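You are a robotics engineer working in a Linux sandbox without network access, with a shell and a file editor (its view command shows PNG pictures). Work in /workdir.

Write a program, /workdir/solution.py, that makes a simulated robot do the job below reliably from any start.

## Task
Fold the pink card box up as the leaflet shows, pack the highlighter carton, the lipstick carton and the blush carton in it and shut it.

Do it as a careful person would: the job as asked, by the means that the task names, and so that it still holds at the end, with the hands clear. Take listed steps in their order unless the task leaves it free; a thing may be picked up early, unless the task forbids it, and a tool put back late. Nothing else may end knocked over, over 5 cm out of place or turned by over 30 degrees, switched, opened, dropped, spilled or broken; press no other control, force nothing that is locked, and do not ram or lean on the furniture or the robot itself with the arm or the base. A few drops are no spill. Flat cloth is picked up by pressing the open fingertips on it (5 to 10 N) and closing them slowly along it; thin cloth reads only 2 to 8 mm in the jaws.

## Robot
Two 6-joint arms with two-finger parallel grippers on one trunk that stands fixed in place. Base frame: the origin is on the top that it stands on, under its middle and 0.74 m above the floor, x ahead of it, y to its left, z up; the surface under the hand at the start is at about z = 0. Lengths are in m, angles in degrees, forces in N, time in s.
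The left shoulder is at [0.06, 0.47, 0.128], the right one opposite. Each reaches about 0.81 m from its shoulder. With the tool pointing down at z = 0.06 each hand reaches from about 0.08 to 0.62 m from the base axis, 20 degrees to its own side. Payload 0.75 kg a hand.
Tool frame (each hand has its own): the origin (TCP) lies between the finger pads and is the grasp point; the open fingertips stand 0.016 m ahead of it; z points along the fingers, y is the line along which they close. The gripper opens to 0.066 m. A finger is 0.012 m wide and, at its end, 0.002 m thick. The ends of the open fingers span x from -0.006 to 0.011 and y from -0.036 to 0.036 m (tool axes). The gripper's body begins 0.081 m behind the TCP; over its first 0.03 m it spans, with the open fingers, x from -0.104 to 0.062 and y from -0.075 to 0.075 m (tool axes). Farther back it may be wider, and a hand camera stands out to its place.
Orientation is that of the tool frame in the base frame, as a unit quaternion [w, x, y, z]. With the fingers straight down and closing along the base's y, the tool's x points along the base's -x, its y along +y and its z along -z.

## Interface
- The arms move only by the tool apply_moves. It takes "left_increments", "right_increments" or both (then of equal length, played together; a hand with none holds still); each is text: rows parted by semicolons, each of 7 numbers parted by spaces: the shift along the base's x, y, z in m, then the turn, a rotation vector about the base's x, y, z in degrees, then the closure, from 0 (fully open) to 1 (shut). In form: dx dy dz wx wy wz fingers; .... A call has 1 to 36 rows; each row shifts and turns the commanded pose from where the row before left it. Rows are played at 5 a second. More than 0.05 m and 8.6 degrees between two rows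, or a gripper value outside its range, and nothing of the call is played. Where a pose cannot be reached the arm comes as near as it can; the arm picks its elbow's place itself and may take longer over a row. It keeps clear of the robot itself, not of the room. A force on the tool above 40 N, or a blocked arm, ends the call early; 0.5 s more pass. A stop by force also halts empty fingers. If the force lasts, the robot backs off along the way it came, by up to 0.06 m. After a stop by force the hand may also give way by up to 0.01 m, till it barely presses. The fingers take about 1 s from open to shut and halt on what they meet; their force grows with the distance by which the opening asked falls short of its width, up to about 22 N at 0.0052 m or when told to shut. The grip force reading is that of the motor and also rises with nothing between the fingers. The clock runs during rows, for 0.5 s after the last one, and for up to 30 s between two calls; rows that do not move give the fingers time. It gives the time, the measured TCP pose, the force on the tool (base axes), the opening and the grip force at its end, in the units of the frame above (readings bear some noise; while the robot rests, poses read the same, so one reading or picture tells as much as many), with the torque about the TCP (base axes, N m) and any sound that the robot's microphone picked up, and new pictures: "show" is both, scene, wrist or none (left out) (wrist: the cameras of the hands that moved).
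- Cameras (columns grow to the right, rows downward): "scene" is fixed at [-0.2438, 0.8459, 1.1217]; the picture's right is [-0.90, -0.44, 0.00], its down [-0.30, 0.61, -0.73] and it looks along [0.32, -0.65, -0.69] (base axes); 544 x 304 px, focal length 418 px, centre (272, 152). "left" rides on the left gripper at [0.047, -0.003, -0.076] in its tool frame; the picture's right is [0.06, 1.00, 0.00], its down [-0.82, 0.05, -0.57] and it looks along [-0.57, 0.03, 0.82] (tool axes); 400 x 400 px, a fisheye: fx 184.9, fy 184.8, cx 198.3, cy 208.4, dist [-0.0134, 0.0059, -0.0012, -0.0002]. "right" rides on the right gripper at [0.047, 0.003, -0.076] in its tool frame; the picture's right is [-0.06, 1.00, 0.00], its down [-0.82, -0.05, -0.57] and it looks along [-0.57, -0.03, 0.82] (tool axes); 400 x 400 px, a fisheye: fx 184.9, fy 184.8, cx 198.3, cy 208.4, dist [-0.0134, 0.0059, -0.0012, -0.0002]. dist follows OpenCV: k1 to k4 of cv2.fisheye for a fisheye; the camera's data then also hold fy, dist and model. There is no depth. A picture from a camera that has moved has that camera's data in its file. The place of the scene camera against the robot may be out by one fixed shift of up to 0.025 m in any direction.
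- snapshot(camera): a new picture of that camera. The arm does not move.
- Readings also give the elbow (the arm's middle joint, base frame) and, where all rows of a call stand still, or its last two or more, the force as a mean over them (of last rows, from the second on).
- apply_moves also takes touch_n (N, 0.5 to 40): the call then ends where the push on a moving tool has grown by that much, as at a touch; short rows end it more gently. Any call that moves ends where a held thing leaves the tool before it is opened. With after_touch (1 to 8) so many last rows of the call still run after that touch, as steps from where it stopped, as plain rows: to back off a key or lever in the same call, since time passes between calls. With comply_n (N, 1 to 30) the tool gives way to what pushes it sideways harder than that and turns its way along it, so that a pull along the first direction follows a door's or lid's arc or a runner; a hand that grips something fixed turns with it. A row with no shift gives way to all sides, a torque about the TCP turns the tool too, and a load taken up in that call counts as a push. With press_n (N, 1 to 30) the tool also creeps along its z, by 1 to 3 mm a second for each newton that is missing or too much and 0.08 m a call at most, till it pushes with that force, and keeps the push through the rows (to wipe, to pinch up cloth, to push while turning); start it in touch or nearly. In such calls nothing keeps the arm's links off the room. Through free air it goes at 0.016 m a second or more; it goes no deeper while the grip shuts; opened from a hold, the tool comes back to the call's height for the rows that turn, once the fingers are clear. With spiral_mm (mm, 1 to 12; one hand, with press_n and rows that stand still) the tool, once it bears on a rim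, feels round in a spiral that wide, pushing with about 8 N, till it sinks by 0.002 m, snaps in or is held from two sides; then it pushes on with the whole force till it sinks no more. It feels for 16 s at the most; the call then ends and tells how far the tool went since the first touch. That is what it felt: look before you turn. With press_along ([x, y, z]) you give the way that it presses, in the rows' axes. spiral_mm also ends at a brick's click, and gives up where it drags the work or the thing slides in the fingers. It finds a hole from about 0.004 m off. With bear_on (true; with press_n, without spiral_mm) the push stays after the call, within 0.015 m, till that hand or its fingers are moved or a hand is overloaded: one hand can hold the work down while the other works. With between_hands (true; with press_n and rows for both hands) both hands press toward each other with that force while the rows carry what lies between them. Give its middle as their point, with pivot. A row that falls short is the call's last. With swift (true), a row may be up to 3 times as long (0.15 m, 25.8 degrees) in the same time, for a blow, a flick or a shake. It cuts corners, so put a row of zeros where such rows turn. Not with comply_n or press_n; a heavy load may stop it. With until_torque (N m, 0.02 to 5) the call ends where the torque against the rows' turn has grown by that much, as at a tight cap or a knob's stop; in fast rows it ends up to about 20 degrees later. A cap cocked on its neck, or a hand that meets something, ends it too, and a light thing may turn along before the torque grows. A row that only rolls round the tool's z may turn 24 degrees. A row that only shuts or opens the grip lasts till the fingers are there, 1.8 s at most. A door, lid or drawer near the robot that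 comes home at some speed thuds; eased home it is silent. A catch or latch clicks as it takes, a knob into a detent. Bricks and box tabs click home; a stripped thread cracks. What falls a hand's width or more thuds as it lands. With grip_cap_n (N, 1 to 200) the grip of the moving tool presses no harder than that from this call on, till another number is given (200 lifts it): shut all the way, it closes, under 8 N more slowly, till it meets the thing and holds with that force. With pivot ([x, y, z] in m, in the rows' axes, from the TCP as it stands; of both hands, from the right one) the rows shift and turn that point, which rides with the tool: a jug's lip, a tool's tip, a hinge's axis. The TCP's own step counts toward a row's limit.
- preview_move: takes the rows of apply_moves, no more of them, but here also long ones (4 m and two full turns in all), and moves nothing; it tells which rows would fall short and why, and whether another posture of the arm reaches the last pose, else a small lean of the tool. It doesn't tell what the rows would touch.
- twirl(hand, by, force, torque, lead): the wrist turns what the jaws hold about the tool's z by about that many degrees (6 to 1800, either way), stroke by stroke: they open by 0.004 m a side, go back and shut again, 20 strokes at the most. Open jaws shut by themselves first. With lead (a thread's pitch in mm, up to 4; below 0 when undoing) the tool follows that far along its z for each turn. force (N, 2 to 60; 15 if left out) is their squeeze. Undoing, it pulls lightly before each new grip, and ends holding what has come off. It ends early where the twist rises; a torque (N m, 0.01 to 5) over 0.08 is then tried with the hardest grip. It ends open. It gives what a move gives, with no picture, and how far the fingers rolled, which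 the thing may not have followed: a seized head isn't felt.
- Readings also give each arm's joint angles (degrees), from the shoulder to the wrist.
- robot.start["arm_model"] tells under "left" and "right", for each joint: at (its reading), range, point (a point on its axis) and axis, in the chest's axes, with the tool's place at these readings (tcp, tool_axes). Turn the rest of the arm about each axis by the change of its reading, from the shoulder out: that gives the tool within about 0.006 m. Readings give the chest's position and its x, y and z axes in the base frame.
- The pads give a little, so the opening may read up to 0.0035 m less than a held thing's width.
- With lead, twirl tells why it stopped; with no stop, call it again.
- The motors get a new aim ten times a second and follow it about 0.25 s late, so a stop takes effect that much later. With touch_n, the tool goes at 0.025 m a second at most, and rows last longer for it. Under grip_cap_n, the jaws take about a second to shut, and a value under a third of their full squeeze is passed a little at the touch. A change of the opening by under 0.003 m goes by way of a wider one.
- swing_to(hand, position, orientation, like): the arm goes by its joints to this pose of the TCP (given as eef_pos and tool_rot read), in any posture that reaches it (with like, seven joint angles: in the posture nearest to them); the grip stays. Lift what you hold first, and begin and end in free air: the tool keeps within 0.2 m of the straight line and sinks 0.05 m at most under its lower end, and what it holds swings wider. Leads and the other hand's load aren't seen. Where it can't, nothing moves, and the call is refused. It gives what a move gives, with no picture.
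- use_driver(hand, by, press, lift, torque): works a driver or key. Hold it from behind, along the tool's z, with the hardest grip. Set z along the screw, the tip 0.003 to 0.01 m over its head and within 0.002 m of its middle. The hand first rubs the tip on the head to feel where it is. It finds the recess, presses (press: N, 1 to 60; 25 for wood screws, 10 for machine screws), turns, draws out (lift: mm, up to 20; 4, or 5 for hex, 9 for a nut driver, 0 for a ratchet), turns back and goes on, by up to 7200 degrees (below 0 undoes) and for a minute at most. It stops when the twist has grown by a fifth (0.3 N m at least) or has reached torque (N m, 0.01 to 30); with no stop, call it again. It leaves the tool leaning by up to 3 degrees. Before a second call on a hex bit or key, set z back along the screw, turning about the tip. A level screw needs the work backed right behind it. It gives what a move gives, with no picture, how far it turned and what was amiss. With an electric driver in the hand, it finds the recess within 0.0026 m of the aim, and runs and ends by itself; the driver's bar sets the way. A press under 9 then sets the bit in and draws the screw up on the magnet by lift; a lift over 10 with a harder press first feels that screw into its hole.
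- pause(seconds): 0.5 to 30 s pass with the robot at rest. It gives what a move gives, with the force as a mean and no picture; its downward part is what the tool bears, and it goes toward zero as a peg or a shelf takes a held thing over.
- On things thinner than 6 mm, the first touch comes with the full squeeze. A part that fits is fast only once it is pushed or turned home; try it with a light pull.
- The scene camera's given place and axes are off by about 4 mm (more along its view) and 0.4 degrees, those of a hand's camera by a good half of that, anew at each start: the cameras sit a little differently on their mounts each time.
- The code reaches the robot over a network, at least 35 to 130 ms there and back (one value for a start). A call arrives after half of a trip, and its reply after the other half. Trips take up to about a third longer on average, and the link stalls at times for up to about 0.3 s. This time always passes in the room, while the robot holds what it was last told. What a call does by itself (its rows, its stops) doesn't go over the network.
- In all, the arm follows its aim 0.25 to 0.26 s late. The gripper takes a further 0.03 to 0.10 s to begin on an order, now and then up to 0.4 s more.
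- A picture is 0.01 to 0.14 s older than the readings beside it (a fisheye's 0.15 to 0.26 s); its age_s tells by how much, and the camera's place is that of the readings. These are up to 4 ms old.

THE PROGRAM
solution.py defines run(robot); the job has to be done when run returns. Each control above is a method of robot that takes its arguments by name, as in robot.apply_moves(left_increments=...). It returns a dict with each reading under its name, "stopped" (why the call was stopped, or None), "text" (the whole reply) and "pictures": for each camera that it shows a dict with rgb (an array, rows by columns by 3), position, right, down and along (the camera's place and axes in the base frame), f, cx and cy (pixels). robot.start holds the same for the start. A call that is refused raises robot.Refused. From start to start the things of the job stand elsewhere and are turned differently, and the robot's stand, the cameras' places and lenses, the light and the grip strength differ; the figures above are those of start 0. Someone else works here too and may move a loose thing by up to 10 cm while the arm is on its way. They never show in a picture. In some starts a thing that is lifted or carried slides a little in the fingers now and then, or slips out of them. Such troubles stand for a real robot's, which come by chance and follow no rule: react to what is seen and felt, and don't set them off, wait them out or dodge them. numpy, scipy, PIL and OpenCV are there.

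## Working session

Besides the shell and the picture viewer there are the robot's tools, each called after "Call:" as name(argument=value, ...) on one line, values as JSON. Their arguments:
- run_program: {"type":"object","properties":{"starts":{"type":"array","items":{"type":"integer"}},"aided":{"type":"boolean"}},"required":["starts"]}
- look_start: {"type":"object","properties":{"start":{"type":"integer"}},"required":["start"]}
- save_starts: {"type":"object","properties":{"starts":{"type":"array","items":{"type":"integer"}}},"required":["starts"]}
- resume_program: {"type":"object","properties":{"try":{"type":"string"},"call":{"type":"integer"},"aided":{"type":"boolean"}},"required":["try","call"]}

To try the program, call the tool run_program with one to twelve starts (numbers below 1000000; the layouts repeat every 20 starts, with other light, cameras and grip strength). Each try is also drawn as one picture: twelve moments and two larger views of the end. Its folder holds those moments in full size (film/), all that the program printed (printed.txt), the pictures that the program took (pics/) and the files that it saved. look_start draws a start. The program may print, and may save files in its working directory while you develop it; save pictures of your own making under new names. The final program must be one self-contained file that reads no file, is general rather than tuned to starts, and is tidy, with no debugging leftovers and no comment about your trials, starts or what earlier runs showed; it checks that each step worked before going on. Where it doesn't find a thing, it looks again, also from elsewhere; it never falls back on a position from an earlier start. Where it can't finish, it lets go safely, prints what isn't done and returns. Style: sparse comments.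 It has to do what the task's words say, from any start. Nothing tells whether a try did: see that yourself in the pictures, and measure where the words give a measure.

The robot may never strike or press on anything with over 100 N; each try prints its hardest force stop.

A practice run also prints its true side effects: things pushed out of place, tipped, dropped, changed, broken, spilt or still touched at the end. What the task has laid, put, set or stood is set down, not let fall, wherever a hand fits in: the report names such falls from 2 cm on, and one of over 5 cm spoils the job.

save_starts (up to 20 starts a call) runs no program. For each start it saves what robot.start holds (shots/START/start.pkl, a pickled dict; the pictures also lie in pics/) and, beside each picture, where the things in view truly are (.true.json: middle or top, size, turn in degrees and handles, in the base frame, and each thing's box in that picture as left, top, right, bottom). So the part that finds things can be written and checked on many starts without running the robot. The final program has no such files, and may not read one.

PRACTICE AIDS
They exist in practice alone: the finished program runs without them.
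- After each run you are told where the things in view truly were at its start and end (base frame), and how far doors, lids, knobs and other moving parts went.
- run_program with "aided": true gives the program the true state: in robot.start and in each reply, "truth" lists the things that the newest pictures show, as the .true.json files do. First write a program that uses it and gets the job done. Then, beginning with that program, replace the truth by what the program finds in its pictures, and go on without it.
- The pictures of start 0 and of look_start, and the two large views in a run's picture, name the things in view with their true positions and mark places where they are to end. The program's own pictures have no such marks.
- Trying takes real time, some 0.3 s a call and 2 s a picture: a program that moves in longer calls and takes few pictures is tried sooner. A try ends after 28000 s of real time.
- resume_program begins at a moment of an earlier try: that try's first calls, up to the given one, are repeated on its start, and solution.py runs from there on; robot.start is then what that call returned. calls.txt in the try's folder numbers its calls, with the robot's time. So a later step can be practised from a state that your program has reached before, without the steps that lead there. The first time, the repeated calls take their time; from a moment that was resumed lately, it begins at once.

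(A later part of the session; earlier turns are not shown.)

```bash
cd /workdir && cat src/job.py
```

```text
# ---------------------------------------------------------------- the job

# Poses of the box (x, y, yaw) at which the hands can do each fold, and a clear route for turning it between them.
FOR_SIDES, FOR_BACK_EARS, FOR_FRONT = vec(162, 9, 0), vec(255, 50, 104), vec(265, 50, 72)
FOR_FLAP, FOR_WINGS, FOR_PACKING = vec(285, -64, 95), vec(172, 12, 0), vec(240, 20, 80)
ROUTE = vec((164, 32, 18), (170, 52, 32), (190, 62, 45), (225, 55, 62))
FRONT = ("front wall", "wall top", "inner wall")
COVER = ("back wall", "lid", "flap")


def ray(out, a):
    return heading(out) * cos(a) + Z * sin(a)


def finger_toward(R, out):
    return np.sign(R[:, 1] @ heading(out))


class Job(Rig):
    def steps(self):
        return [
            ("finding the flat box", self.survey),
            ("raising the right side", lambda: self.side("right")),
            ("raising the left side", lambda: self.side("left")),
            ("turning in the back ears", lambda: self.ears("back")),
            ("turning in the front ears", lambda: self.ears("front")),
            ("rolling over and locking the front wall", self.front),
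            ("folding the lid's flap", self.flap),
            ("folding the left wing", lambda: self.wing("left")),
            ("folding the right wing", lambda: self.wing("right")),
            ("raising the back wall", self.back),
            *((f"packing the {name} carton", lambda name=name: self.pack(name)) for name in CARTONS),
            ("shutting the lid", self.shut),
        ]

    def angle(self, name):
        return self.angles.get(name, 0)

    def bring(self, station, slack, hand, x):
        if self.doubt:
            self.look(hand, x)
        for _ in range(5):
            if norm((self.box - station)[:2]) < slack and abs(self.box[2] - station[2]) < slack / 2:
                return
            (self.carry if self.angle("left side") > 70 else self.drag)(station)
            self.look(hand, x)
        raise Trouble("the box does not come to where the hands can fold it")

    def drag(self, station):
        R = aim(0, 0, 180)
        spots = {"left": (20, 112), "right": (20, -112) if self.angle("right side") < 10 else (180, -70)}
        self.hold(8, **{hand: (at, R) for hand, at in spots.items()})
        poses = np.linspace(self.box, station, int(max(abs(station - self.box) / (5, 5, 2))) + 2)[1:]
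        ways = {h: Way(vec(*self.local(arm.tip())[:2], 3), R, push=arm.push) for h, arm in self.arms.items()}
        self.play({hand: [way.seen_from(pose) for pose in poses] for hand, way in ways.items()}, rest=1, frame=ORIGIN)
        self.box = station
        for _ in range(3):
            lead = {hand: self.local(arm.tip(q=arm.goal)) - self.local(arm.tip()) for hand, arm in self.arms.items()}
            self.play({hand: [way._replace(at=way.at + lead[hand] * (1, 1, 0))] for hand, way in ways.items()})
        self.park()

    def carry(self, station):
        at, R = vec(0, 91, 32), aim(0, 0, 0)
        self.grip("left", at, R, 44)
        low, high = sorted((self.box[2], station[2]))
        between = sorted((p for p in ROUTE if low + 3 < p[2] < high - 3), key=lambda p: abs(p[2] - self.box[2]))
        for self.box in (*between, station):
            self.go("left", Way(at, R), step=12)
        self.go("left", Way(gap=30), rest=1)
        self.park("left")

    def pry(self, hand, hinge, out, length, camera, force):
        """Lifts a flat panel by friction: one fingertip pushes on its cut edge and swings it about the hinge."""
        arm, o, R = self.arms[hand], heading(out), aim(out, 5, camera)
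        finger = finger_toward(R, out)
        way = partial(Way, R=R, gap=STROKE, finger=finger)
        edge = vec(*hinge, 0) + length * o
        at = edge + 7 * o + 5 * Z
        self.go(hand, way(edge + 16 * o + 100 * Z), way(edge + 16 * o + 18 * Z, step=20), way(at, step=6), learn=0.6)
        free = arm.force[2]
        for _ in range(12):
            tip = self.local(arm.tip(finger))
            down = np.clip(tip[2] - 1, 0.7, 2.2)
            closer = np.clip((tip - edge) @ o - 2.5 - 0.6 * (tip[2] - down), -1, down) if tip[2] > 2 else 0
            at = at - down * Z - closer * o
            self.go(hand, way(at))
            if arm.force[2] > free + 2.5:
                break
        pivot, r = vec(*hinge, at[2]), length - 3
        self.go(hand, way(pivot + r * o, push=-5 * o - Z, step=3), way(push=-force * o - 2 * Z))
        for arc in ((2, 4, 6, 9, 13, 17), (22, 27, 32, 38, 44, 50)):
            self.go(hand, *(way(pivot + r * ray(out, a), push=1.5 * ray(out, a + 90) - force * ray(out, a)) for a in arc))
        half, low = ray(out, 28), ray(out, 15)
        eased = way(pivot + r * half, push=-0.6 * force * half, step=5)
        self.go(hand, eased, way(pivot + length * low, step=5), way(pivot + (length + 8) * low))

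    def fold(self, hand, hinge, out, length, camera, top, start=13):
        """Gets a finger behind a lifted panel and folds it far enough past its place to allow for springing back."""
        o, pivot, R, r = heading(out), vec(*hinge, CARD / 2), aim(out, 6, camera), 0.75 * length
        low = min(length * sin(start) - 2, length - r)

        def way(a, at, **more):
            lean, gap = np.interp(a, (40, 110), (6, 19)), np.interp(a, (50, 130), (STROKE, 30))
            return Way(at, aim(out, lean, camera), gap, finger_toward(R, out), **more)

        def edge(a):
            return pivot + length * ray(out, a) + np.interp(a, (35, 75), (low, length - r)) * R[:, 2]

        def face(a, force, **more):
            return way(a, pivot + r * ray(out, a) - CARD / 2 * ray(out, a + 90), push=force * ray(out, a + 90), **more)

        self.go(hand, way(0, edge(start) + 20 * (o + Z)), way(0, edge(start) + 14 * o + 5 * Z, step=6), learn=0.8)
        self.go(hand, way(0, edge(start) + 8 * o, step=4))
        for arc in (np.linspace(start, 50, 8), (60, 70, 80, 90)):
            self.go(hand, *(way(a, edge(a), push=2 * ray(out, a + 90) - np.interp(a, (25, 50), (5, 0)) * ray(out, a)) for a in arc))
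        if top < 110:
            self.go(hand, face(top, 2))
            away = r * ray(out, 75), r * ray(out, 60) + 9 * o, r * ray(out, 45) + 18 * o, 45 * o + 70 * Z
        else:
            for arc in (range(100, 151, 10), (160, 168)):
                self.go(hand, *(face(a, 3) for a in arc))
            self.go(hand, face(top, 5, step=2), rest=2)
            away = *(r * ray(out, a) - 2 * ray(out, a + 90) for a in range(160, 70, -15)), 12 * o + r * Z, 12 * o + 70 * Z
        self.go(hand, *(way(top, pivot + p) for p in away))

    def side(self, hand):
        s, name = SIGN[hand], hand + " side"
        self.bring(FOR_SIDES, 5 if hand == "right" else 9, hand, 50)
        self.hold(24, **{OTHER[hand]: ((0, -37 * s), aim(-90 * s, 18, 113 * s))})
        self.expected = {name: 88, f"{hand} back ear": -40, f"{hand} front ear": -40}
        self.pry(hand, (15, 91 * s), 90 * s, 53, 180, 21)
        self.fold(hand, (15, 91 * s), 90 * s, 53, 180, 175)
        self.park()
        self.look(hand, 40)
        return self.angle(name) > 80

    def ear(self, hand, name):
        s, e = SIGN[name.split()[0]], np.sign(PANELS[name].hinge[0])

        def way(a):
            b = 90 - e * (90 + s * a)
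            return Way(vec(62.8 * e, 91 * s, 35) + 47 * heading(b), aim(0, 0, b))

        start = self.angle(name)
        self.expected[name] = 85
        self.grip(hand, *way(start)[:2], 30)
        for arc in (np.linspace(start, max(start, 60), 17), np.linspace(max(start, 60), 168, 17)):
            self.go(hand, *map(way, arc[1:]))
        self.go(hand, *map(way, np.linspace(168, 85, 13)[1:]), Way(gap=20), Way(), Way(way(85).at + 60 * Z, step=15))

    def ears(self, end):
        hand, station, spot = {
            "back": ("left", FOR_BACK_EARS, ((-88, 0), aim(180, 15, 0))),
            "front": ("right", FOR_FRONT, ((92, 0), aim(0, 15, 180))),
        }[end]
        names = [f"{side} {end} ear" for side in HANDS]
        self.expected = {**{name: self.angle(name) for name in names}, **self.expected}
        self.bring(station, 8, hand, 0)
        self.hold(12, **{OTHER[hand]: spot})
        for name in names:
            if self.angle(name) < 74:
                self.ear(hand, name)
        self.park()
        self.look(hand, 0)
        return min(map(self.angle, names)) > 74

    def start_front(self):
        """Breaks the front wall's crease: one hand holds that wall flat while the other tips the box up about it."""

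        def way(a):
            return Way(vec(-65.5, 0, CARD / 2) + ry(-a) @ vec(90, 91, 30), aim(0, 15 - a, 180))

        self.grip("left", *way(0)[:2], 36)
        self.hold(15, right=((-95, 0), aim(180, 25, 0)))
        self.go("left", *map(way, range(3, 43, 3)), *map(way, range(37, 16, -5)))
        self.go("right", Way(), Way(vec(-98, 0, 11), step=4), Way(vec(-125, 0, 70)))
        self.go("left", *map(way, range(15, -1, -3)))

    def raise_front(self, y, start):
        pivot, below = vec(-65.5, y, CARD / 2), min(15, 109 * sin(start) - 2.5)

        def edge(a, off=0):
            return pivot + 105 * ray(180, a) - (off + 3) * X - below * Z

        R = aim(180, 15, 90)
        self.go("right", Way(edge(start, 24) + 20 * Z, R, 0), Way(edge(start, 16) + 5 * Z, step=6), learn=0.8)
        self.go("right", Way(edge(start, 10), step=4))
        for arc in np.split(np.linspace(start, 90, 18), 3):
            self.go("right", *(Way(edge(a), aim(180, 19, 90), push=1.5 * X, step=10) for a in arc))

    def roll_front(self, y):
        pivot, R = vec(-63, y, 54), aim(0, 0, 90)
        way = partial(Way, finger=finger_toward(R, 0))

        def rolling(a):
            at = pivot + (30 + (a - 95) / 9) * ray(180, a)
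            return way(at, aim(180, 19 * (180 - a) / 85, 90), np.clip(a - 100, 0, 62), push=3 * ray(180, a + 70), step=10)

        self.go("right", Way(rolling(95).at, push=3 * X, step=6))
        for arc in ((110, 125, 140), (155, 170, 180)):
            self.go("right", *map(rolling, arc))
        self.go("right", way(pivot + 40 * ray(180, 198), gap=60, push=-3 * Z, step=5))
        for arc in ((205, 212), (220, 230)):
            self.go("right", *(way(pivot + 40 * ray(180, a), gap=5 - 40 * cos(a), push=-3 * Z, step=5) for a in arc))

    def lock_front(self, y):
        """Pinches the inner wall against the front wall, low down, and pushes its tabs into their slots."""
        R = aim(0, 4, 90)
        self.go("right", Way(vec(-38, y, 9), R, 32, finger_toward(R, 0), step=5))
        for z in (9, 6, 4):
            self.go("right", Way(vec(-54.5, y, z), R, 24), Way(vec(-62.5, y, z), R, 0), rest=3, grip_cap_n=200)
            if self.arms["right"].opening < 9:
                self.go("right", Way(R=aim(0, 0, 90)), rest=2, grip_cap_n=6)
                for force in (5, 10, 15, 20):
                    if self.heard.count("click") < 2 and self.arms["right"].force[2] < 30:
                        self.go("right", Way(vec(-62.5, y, 8), push=-force * Z))
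            if self.heard.count("click") >= 2:
                break
        self.go("right", Way(gap=30), rest=1, grip_cap_n=200)

    def front(self):
        self.bring(FOR_FRONT, 8, "right", 0)
        self.expected, self.heard = dict(zip(FRONT, (90, 84, 96))), ""
        edge = on_panel("inner wall", (-174.8, 0, 0), self.angles)
        start = bearing((-65.5 - edge[0], edge[2]))
        if start < 14:
            self.start_front()
        else:
            self.grip("left", vec(25, 91, 31), aim(0, 15, 180), 36)
        # With the side held upright, the ears stop the front wall and the next crease takes the bend.
        self.go("left", Way(push=-6 * Z))
        self.raise_front(-22, max(start, 15))
        self.roll_front(-22)
        self.lock_front(-22)
        self.let_go()
        self.look("right", 0)
        return self.heard.count("click") >= 2 and self.angle("front wall") > 82

    def flap(self):
        self.bring(FOR_FLAP, 6, "left", 120)
        self.hold(26, right=((139, 25), aim(180, 22, 14)))
        self.expected = {"flap": 48}
        self.pry("left", (240.7, 35), 0, 45, 90, 25)
        # The flap keeps some spring: that is what holds the lid shut.
        self.fold("left", (240.7, 35), 0, 45, 90, 100)
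        self.park()
        self.look("left", 150, lean=0)
        return self.angle("flap") > 36

    def wing(self, hand):
        s, name = SIGN[hand], hand + " wing"
        self.bring(FOR_WINGS, 7, hand, 110)
        self.hold(24, **{OTHER[hand]: ((185, -38 * s), aim(-90 * s, 18, 115 * s))})
        self.expected = {name: 92}
        self.pry(hand, (200, 87.2 * s), 90 * s, 45.2, 180, 21)
        self.fold(hand, (200, 87.2 * s), 90 * s, 45.2, 180, 171)
        self.park()
        self.look(hand, 110)
        return self.angle(name) > 85

    def lift_lid(self):
        """Breaks the back wall's crease by lifting the lid at its left wing."""

        def way(a):
            return Way(on_panel("lid", (203, 86.3, 24), {"back wall": 1.1 * a, "lid": -0.1 * a}), aim(0, 15 - a, 0))

        self.grip("left", *way(0)[:2], 30, 70)
        self.go("left", *map(way, np.linspace(0, 55, 15)[1:]))
        at, R = way(20)[:2]
        self.go("left", *map(way, np.linspace(55, 20, 8)[1:]), Way(gap=24), Way(), Way(at - 70 * R[:, 2], step=15))

    def behind_lid(self, wall, lid, off=0, above=0, **more):
        edge, a = on_panel("lid", (240.7, 48, 0), {"back wall": wall, "lid": lid}), wall + lid
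        at = edge - np.interp(a, (50, 85), (14, 20)) * ray(0, max(90, a)) + vec(off + 1.5, 0, above)
        return Way(at, aim(0, np.interp(a, (90, 130), (21, 30)), np.interp(a, (20, 70), (297, 270))), 0, **more)

    def raise_lid(self, wall, lid):
        high = self.behind_lid(wall, lid, 30, 75)
        self.go("left", high._replace(at=vec(*high.at[:2], max(170, self.headroom))), high, learn=0.3)
        self.go("left", self.behind_lid(wall, lid, 30, step=15))
        for arc in np.split(np.linspace(wall, 90, 16), 2):
            self.go("left", *(self.behind_lid(a, lid, push=-0.7 * X, step=12) for a in arc))

    def back(self):
        self.bring(FOR_PACKING, 8, "left", 90)
        self.hold(15, right=((8, -45), aim(180, 20, 14)))
        self.expected = {"back wall": 31, "lid": 0}
        self.lift_lid()
        self.raise_lid(18, 0)
        lowering = [self.behind_lid(a, 0) for a in range(82, 29, -8)]
        self.go("left", *lowering, self.behind_lid(34, 0, 25), self.behind_lid(34, 0, 25, 85))
        self.park()
        self.look("left", 50)
        return self.angle("back wall") > 22

    def find_carton(self, name):
        carton, unlettered = CARTONS[name], []
        for x, y in ((190, -280), (60, -280), (330, -280), (200, -150), (250, 0), (200, -360)):
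            contrast, pose = spot_carton(self.shoot("right", vec(x, y, 0), 270, 0, 0, 270), carton, (x, y))
            for _ in range(3):
                if contrast < 0.3:
                    break
                spot = vec(*pose[:2], 0)
                home = bearing(shoulder("right") - spot)
                if all(abs(self.local(spot)[:2]) < (18, 90)):
                    home = self.box[2] + carton.period
                shot = self.shoot("right", spot, 200, 0, 0, wrap(pose[2], carton.period, home))
                contrast, pose = spot_carton(shot, carton, pose)
                sharpness, pose = measure_carton(shot, carton, pose)
                if sharpness > 0.17 and norm((pose - spot)[:2]) < 20:
                    pose[2] = wrap(pose[2], carton.period, home)
                    if lettering(shot, carton, pose) > carton.ink:
                        return pose
                    unlettered.append((sharpness, *pose))
                    break
        if not unlettered:
            raise Trouble(f"the {name} carton is not to be seen")
        return vec(*max(unlettered)[1:])

    def pick(self, name, pose, tilt):
        """Takes a carton; gives how far the fingertips are above its underside."""
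        carton, arm = CARTONS[name], self.arms["right"]
        self.go("right", Way(75 * Z, aim(180, tilt, 0), STROKE), Way(46 * Z), rest=4, frame=pose, learn=0.8, show="wrist")
        sharpness, seen = measure_carton(Shot(arm, self.reply), carton, pose)
        if sharpness < 0.13 or norm((seen - pose)[:2]) > 8 or abs(seen[2] - pose[2]) > 8:
            raise Trouble(f"the {name} carton seems to have been moved")
        self.go("right", Way(gap=min(STROKE, carton.width + 22)))
        floor = self.feel_down("right", (BOARD + 6) * Z, -1, pose)
        if floor > BOARD + 10:
            raise Trouble(f"the fingers do not get down beside the {name} carton")
        self.go("right", Way((floor + 3) * Z), Way(gap=0), rest=1, frame=pose)
        if not -5 < arm.opening - carton.width < 0.5:
            raise Trouble(f"the {name} carton is not in the hand")
        arm.holds = True
        return arm.tip()[2] - floor

    def set_down(self, name, at, frame):
        arm = self.arms["right"]
        for above in (60, 42, 28):
            self.go("right", Way(at + above * Z, step=10), frame=frame, learn=0.5)
            if arm.tip()[2] > at[2] + above + 11:
                raise Trouble(f"the {name} carton does not go down")
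        if self.feel_down("right", at + 6 * Z, at[2] - 1 - BOARD, frame) > at[2] + 8:
            # It has slid or turned in the fingers; a light grip lets it settle flat.
            self.go("right", Way(), Way(at + 2 * Z, step=2), rest=3, frame=frame, grip_cap_n=4)
        self.go("right", Way(gap=min(STROKE, CARTONS[name].width + 12)), rest=1, grip_cap_n=200)

    def in_place(self, name):
        carton, shot = CARTONS[name], self.look("right", 0)
        place = vec(1.6, carton.place, 0)
        sharpness, pose = measure_carton(shot, carton, (*to_base(place, self.box)[:2], self.box[2]))
        return sharpness > 0.15 and all(abs(self.local(pose) - place)[:2] < (12, 8))

    def pack(self, name):
        carton = CARTONS[name]
        self.bring(FOR_PACKING, 25, "left", 50)
        pose = self.find_carton(name)
        # Close to its own shoulder the hand has room only if it leans away.
        leaning = {tilt: Way(vec(-4, 0, 2), aim(180, tilt, 0)).seen_from(pose) for tilt in (0, 6, 12, 18)}
        tilt = next((tilt for tilt, way in leaning.items() if self.can_go("right", way)), 24)
        height = self.pick(name, pose, tilt)
        place, camera = vec(1.6, carton.place, CARD + height), carton.period * np.sign(carton.place)
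        aloft = Way((81 + height) * Z, aim(180, tilt, 0), step=20)
        try:
            self.go("right", Way(30 * Z, step=10), aloft, frame=pose)
            self.approach({"right": [Way(place + 79 * Z, aim(camera + 180, tilt, camera))]})
            self.set_down(name, place, self.box)
        except Slip:
            raise
        except Trouble:
            self.go("right", *self.rise("right"), aloft.seen_from(pose), frame=ORIGIN)
            self.set_down(name, (BOARD + height) * Z, pose)
            raise
        return self.in_place(name)

    def tuck_lid(self, start):
        arm, rear = self.arms["left"], finger_toward(aim(0, 0, 270), 0)

        def outside(name, x, lid, flap, wall):
            R, p = frames(dict(zip(COVER, (wall, lid + 90 - wall, flap))))[name]
            return R @ vec(x, 48, 0) + p, R[:, 2]

        def on_lid(lid, tilt, gap, x, force=1, wall=90, step=None):
            at, inward = outside("lid", x, lid, 0, wall)
            return Way(at, aim(0, tilt, 270), gap, rear, force * inward, step)

        def on_flap(lid, flap, tilt, gap=52, wall=86):
            at, inward = outside("flap", 266, lid, flap, wall)
            return Way(at, aim(0, tilt, 270), gap, -rear, (flap - 40) / 18 * inward, 6)

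        self.go("left", *(self.behind_lid(90, a, push=-ray(0, a)) for a in np.linspace(start, 42, 9)))
        # The front finger curls the flap in while the rear one stays on the lid.
        curl = (42, 49, 16, 44, 89), (46, 60, 11, 46, 88), (50, 72, 2, 50), (55, 85, -5), (60, 96, -10)
        for way in (
            on_lid(42, 30, 44, 220),
            *(on_flap(*stage) for stage in curl),
            *(on_flap(*stage, -12) for stage in ((63, 103), (68, 108), (73, 110))),
            on_lid(76, -6, 60, 193, wall=86),
            on_lid(77, 0, STROKE, 193, wall=86),
            *(on_lid(a, 4, STROKE, 193, 4, 88, 3) for a in (80, 84, 87, 88.5)),
        ):
            self.go("left", way)
            if arm.tip(way.finger)[2] > way.at[2] + 16:
                raise Trouble("the lid does not go down")

    def shut(self):
        self.bring(FOR_PACKING, 12, "left", 50)
        at = vec(-65, -57, 56)
        self.approach({"right": [Way(at + 60 * Z, aim(180, 35, 0), 44), Way(at + 25 * Z)]})
        self.go("right", Way(at + 10 * Z), Way(at, step=4), Way(push=-14 * Z))
        wall, lid = self.angle("back wall"), min(self.angle("lid"), 42)
        self.expected, self.headroom = {"back wall": 88, "lid": 93}, 225
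        self.angles.update({"back wall": 50, "lid": 48})
        self.raise_lid(wall, lid)
        self.tuck_lid(lid)
        self.park("left")
        self.park()
        self.look("left", 0, lean=30)
        return self.angle("back wall") > 80 and self.angle("back wall") + self.angle("lid") > 174

    def attempt(self, name, step):
        for _ in range(4):
            try:
                if step():
                    return True
            except Trouble as trouble:
                print(f"While {name}: {trouble}")
                self.doubt = True
                self.let_go()
        return False


def run(robot):
    job = Job(robot)
    steps = job.steps()
    while steps and job.attempt(*steps[0]):
        del steps[0]
    print("Not done: " + "; ".join(name for name, _ in steps) if steps else "The box is folded, packed and shut.")
```

```bash
cd /workdir && cat src/kin.py src/arm.py src/box.py
```

```text
import math
import re
from collections import namedtuple
from contextlib import suppress
from functools import cached_property, partial

import cv2
import numpy as np
from scipy.ndimage import gaussian_filter, gaussian_filter1d, map_coordinates, uniform_filter1d
from scipy.optimize import least_squares
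from scipy.spatial.transform import Rotation

# Lengths are in mm and angles in degrees throughout.
HANDS = ("left", "right")
SIGN = {"left": 1.0, "right": -1.0}
OTHER = {"left": "right", "right": "left"}
X, Y, Z = np.eye(3)


def cos(a):
    return math.cos(math.radians(a))


def sin(a):
    return math.sin(math.radians(a))


def rx(a):
    c, s = cos(a), sin(a)
    return np.array([[1, 0, 0], [0, c, -s], [0, s, c]])


def ry(a):
    c, s = cos(a), sin(a)
    return np.array([[c, 0, s], [0, 1, 0], [-s, 0, c]])


def rz(a):
    c, s = cos(a), sin(a)
    return np.array([[c, -s, 0], [s, c, 0], [0, 0, 1]])


def rot(w):
    return cv2.Rodrigues(np.radians(np.asarray(w, float)))[0]


def rotvec(R):
    return Rotation.from_matrix(R).as_rotvec(degrees=True)


def vec(*v):
    return np.array(v, float)


def norm(v):
    return np.linalg.norm(v, axis=-1)


def unit(v):
    v = np.asarray(v, float)
    return v / (norm(v)[..., None] + 1e-12)


def bearing(v):
    return math.degrees(math.atan2(v[1], v[0]))


def wrap(a, period=360, near=0):
    return near + (a - near + period / 2) % period - period / 2


# ---------------------------------------------------------------- arms

LINK = np.array([[0, 0, 1.0], [0, 1, 0], [-1, 0, 0]])
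UPPER, FORE, HAND = vec(59.55, 0, 300), 300.0, 199.7
LIMITS = np.array([[-175, 175], [-104, 70], [13, 178], [-175, 175], [-105, 126], [-175, 175.0]])
SLACK = vec(0.18, 0.58, 0.48, 0.18, 0.18, 0.2)
SAG = vec(0, 0.4, 0.35, 0, 0.05, 0)
STROKE = 66.0


def shoulder(hand):
    return vec(60, 470 * SIGN[hand], 128)


def fk(hand, q):
    s = -SIGN[hand]
    upper = rz(s * q[0]) @ ry(q[1])
    fore = upper @ ry(q[2] - 90)
    tool = fore @ rx(s * q[3]) @ ry(q[4]) @ rx(s * q[5])
    return shoulder(hand) + upper @ UPPER + fore[:, 0] * FORE + tool[:, 0] * HAND, tool @ LINK


def true_pose(hand, q, errors):
    """The tool's pose, given the joints' offsets and the shift and tilt of the arm's mount."""
    p, R = fk(hand, q + errors[:6])
    tilt = rot((*errors[9:11], 0))
    return shoulder(hand) + errors[6:9] + tilt @ (p - shoulder(hand)), tilt @ R


def ik(hand, p, R, near=None):
    s = -SIGN[hand]
    w = p - HAND * R[:, 2] - shoulder(hand)
    a = norm(UPPER)
    d = np.clip(norm(w), 50, a + FORE - 0.01)
    turn = math.degrees(math.atan2(w[1], w[0]))
    rise = math.degrees(math.atan2(w[2], math.hypot(w[0], w[1])) + math.acos((a * a + d * d - FORE**2) / (2 * a * d)))
    fore = rise - 180 + math.degrees(math.acos((a * a + FORE**2 - d * d) / (2 * a * FORE)))
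    lean = math.degrees(math.atan2(UPPER[2], UPPER[0])) - rise
    M = (rz(turn) @ ry(-fore)).T @ R @ LINK.T
    first, last = math.atan2(M[1, 0], -M[2, 0]), math.atan2(M[0, 1], M[0, 2])
    bend = math.acos(min(1.0, M[0, 0]))
    q = vec(s * turn, lean, 90 - fore - lean, s * math.degrees(first), math.degrees(bend), s * math.degrees(last))
    if near is not None and abs(wrap(q[3] - near[3])) > 90:
        q[3:] = wrap(q[3] + 180), -q[4], wrap(q[5] + 180)
    return q


def in_reach(q):
    return bool(np.all(q > LIMITS[:, 0]) and np.all(q < LIMITS[:, 1]))


def read_pose(reply, hand):
    w, x, y, z = reply[hand + "_tool_rot"]
    return 1000 * np.array(reply[hand + "_eef_pos"]), Rotation.from_quat([x, y, z, w]).as_matrix()



TIP = vec(4, 0, 15.5)
DOWN = np.diag([-1.0, 1, -1])
GIVE = vec(0.8, 0.18, 0.16, 0.85, 0.35, 2.0) / 1000


class Trouble(Exception):
    pass


class Slip(Trouble):
    pass


class OutOfReach(Trouble):
    pass


class Way(namedtuple("Way", "at R gap finger push step", defaults=(None, None, None, 0, np.zeros(3), None))):
    """Where one fingertip (or, as finger 0, their middle) is to go and how it is to push. None keeps a value."""

    def seen_from(self, pose):
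        turn = rz(pose[2])
        at = None if self.at is None else to_base(self.at, pose)
        return self._replace(at=at, R=None if self.R is None else turn @ self.R, push=turn @ self.push)


def aim(toward, tilt, camera):
    """Tool axes for a hand that leans toward one bearing and has its camera on another."""
    return rot(tilt * vec(-sin(toward), cos(toward), 0)) @ rz(camera - 180) @ DOWN


def fingertip(gap, finger):
    return TIP + finger * gap / 2 * Y


def as_row(shift, turn, gap):
    return " ".join(f"{v:.6f}" for v in (*shift / 1000, *rotvec(turn), np.clip(1 - gap / STROKE, 0, 1)))


class Arm:
    """Turns wanted fingertip poses into rows, allowing for joint offsets, friction and softness."""

    def __init__(self, hand, reply):
        self.hand = hand
        self.errors, self.sag = np.zeros(17), SAG.copy()
        self.gap, self.holds = STROKE, False
        self.sync(reply)
        self.last = self.q, self.gap, self.push, TIP

    def sync(self, reply):
        self.read(reply)
        self.command, self.adrift = fk(self.hand, self.q - self.droop(self.q)), True
        self.goal = self.aimed = self.q
        self.lean, self.push = np.zeros(6), np.zeros(3)

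    def read(self, reply):
        self.q = ik(self.hand, *read_pose(reply, self.hand), np.delete(reply[self.hand + "_joint angles"], 2))
        self.opening = 1000 * reply[self.hand + "_opening"]
        self.force = np.array(reply[self.hand + "_contact_force"])

    def learn(self, gain):
        if norm(self.force) < 8 and not norm(self.push) and not self.adrift:
            self.sag += gain * np.clip(self.q - self.goal, -0.6, 0.6)

    def droop(self, q):
        stretch = (ry(q[1]) @ UPPER)[0] + FORE * sin(q[1] + q[2])
        return self.sag + vec(0, 0.003 * (stretch - 300), 0, 0, 0, 0)

    def pose(self, q):
        return true_pose(self.hand, q, self.errors)

    def tip(self, finger=0, q=None):
        p, R = self.pose(self.q if q is None else q)
        return p + R @ fingertip(self.gap, finger)

    def joints(self, at, R, point):
        root, level = shoulder(self.hand), rot((*self.errors[9:11], 0)).T
        q = ik(self.hand, root + level @ (at - R @ point - root - self.errors[6:9]), level @ R)
        if not in_reach(q):
            raise OutOfReach(f"the {self.hand} hand cannot reach {np.round(at)}")
        return q - self.errors[:6]

    def reaches(self, at, R):
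        q = ik(self.hand, at - R @ TIP, R)
        return in_reach(q) and q[2] > 40

    def stance(self, at, R):
        """Tilt vector and camera bearing, the latter unwound so that the wrist never passes its stop."""
        axis = np.cross(-Z, R[:, 2])
        tilt = unit(axis) * math.degrees(math.atan2(norm(axis), -R[2, 2]))
        home = wrap(bearing(shoulder(self.hand) - at + HAND * R[:, 2]), near=90 * SIGN[self.hand])
        return vec(*tilt[:2], wrap(bearing(rot(-tilt) @ R[:, 0]), near=home))

    def plan(self, ways, step):
        q, gap, push, rows = self.goal, self.gap, self.push, []
        for way in ways:
            p0, R0 = self.pose(q)
            at0, gap0, push0 = p0 + R0 @ fingertip(gap, way.finger), gap, push
            shift = np.zeros(3) if way.at is None else way.at - at0
            stance = self.stance(at0, R0)
            turn = np.zeros(3) if way.R is None else self.stance(at0 + shift, way.R) - stance
            widen = 0 if way.gap is None else way.gap - gap0
            n = math.ceil(max(1, norm(shift) / (way.step or step), norm(turn) / 6.5, abs(widen) / 9, norm(way.push - push0) / 4))
            for k in np.arange(1, n + 1) / n:
                gap, push = gap0 + k * widen, push0 + k * (way.push - push0)
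                point = fingertip(gap, way.finger)
                *tilt, camera = stance + k * turn
                q = self.joints(at0 + k * shift, rot((*tilt, 0)) @ aim(0, 0, camera), point)
                rows.append((q, gap, push, point))
        return rows

    def row(self, q, gap, push, point):
        aimed, self.last = q.copy(), (q, gap, push, point)
        self.holds &= gap < 1
        if norm(push):
            tips = np.array([p + R @ point for p, R in (self.pose(q + d) for d in 0.01 * np.eye(7, 6))])
            aimed += GIVE * ((tips[:6] - tips[6]) @ push) / math.radians(0.01)
        self.lean = np.clip(self.lean + 3 * (aimed - self.aimed), -SLACK, SLACK)
        self.goal, self.aimed, self.gap, self.push = q, aimed, gap, push
        (p0, R0), self.command = self.command, fk(self.hand, aimed - self.droop(q) + self.lean)
        p, R = self.command
        return as_row(p - p0, R @ R0.T, gap)

# ---------------------------------------------------------------- the box
# Box frame: x runs from the middle of the base toward the lid, y to the left.

CARD = 2.5
Panel = namedtuple("Panel", "parent hinge out outline")


def mirrored(*half):
    return [*half, *((x, -y) for x, y in reversed(half))]


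def blank():
    tab = ((-174.8, 31), (-176.6, 35), (-176.6, 65), (-174.8, 69))
    panels = {
        "base": Panel(None, (0, 0), 0, mirrored((-65.5, 91), (65.5, 91))),
        "front wall": Panel("base", (-65.5, 0), 180, mirrored((-117.8, 91), (-65.5, 91))),
        "wall top": Panel("front wall", (-117.8, 0), 180, mirrored((-124.1, 88.5), (-117.8, 91))),
        "inner wall": Panel("wall top", (-124.1, 0), 180, mirrored(*tab, (-174.8, 86), (-124.1, 88.5))),
        "back wall": Panel("base", (65.5, 0), 0, mirrored((65.5, 91), (118.3, 91))),
        "lid": Panel("back wall", (118.3, 0), 0, mirrored((118.3, 87.2), (240.7, 87.2))),
        "flap": Panel("lid", (240.7, 0), 0, mirrored((240.7, 83), (285.8, 71))),
    }
    wing = ((123.7, 87.2), (127.2, 97.9), (134.6, 108.2), (150, 120), (173.4, 132.4), (218.4, 132.4), (235.7, 87.2))
    ear = ((62.8, 93.6), (62.8, 142.2), (102.2, 142.2), (122.3, 132.1), (122.3, 93.6))
    for hand, s in SIGN.items():
        side = [(-62.8, 91 * s), (-62.8, 144 * s), (62.8, 144 * s), (62.8, 91 * s)]
        panels[hand + " side"] = Panel("base", (0, 91 * s), 90 * s, side)
        panels[hand + " wing"] = Panel("lid", (0, 87.2 * s), 90 * s, [(x, y * s) for x, y in wing])
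        for end, e in (("back", 1), ("front", -1)):
            panels[f"{hand} {end} ear"] = Panel(hand + " side", (62.8 * e, 0), 90 - 90 * e, [(x * e, y * s) for x, y in ear])
    return panels


PANELS = blank()


def heading(a):
    return vec(cos(a), sin(a), 0)


def frames(angles):
    """Turn and shift that carry each panel from the flat blank to its folded place."""
    placed = {}
    for name, panel in PANELS.items():
        R0, p0 = placed.get(panel.parent, (np.eye(3), np.zeros(3)))
        R, hinge = R0 @ rot(angles.get(name, 0) * heading(panel.out - 90)), vec(*panel.hinge, CARD / 2)
        placed[name] = R, p0 + (R0 - R) @ hinge
    return placed


def on_panel(name, point, angles):
    R, p = frames(angles)[name]
    return R @ vec(*point) + p
```

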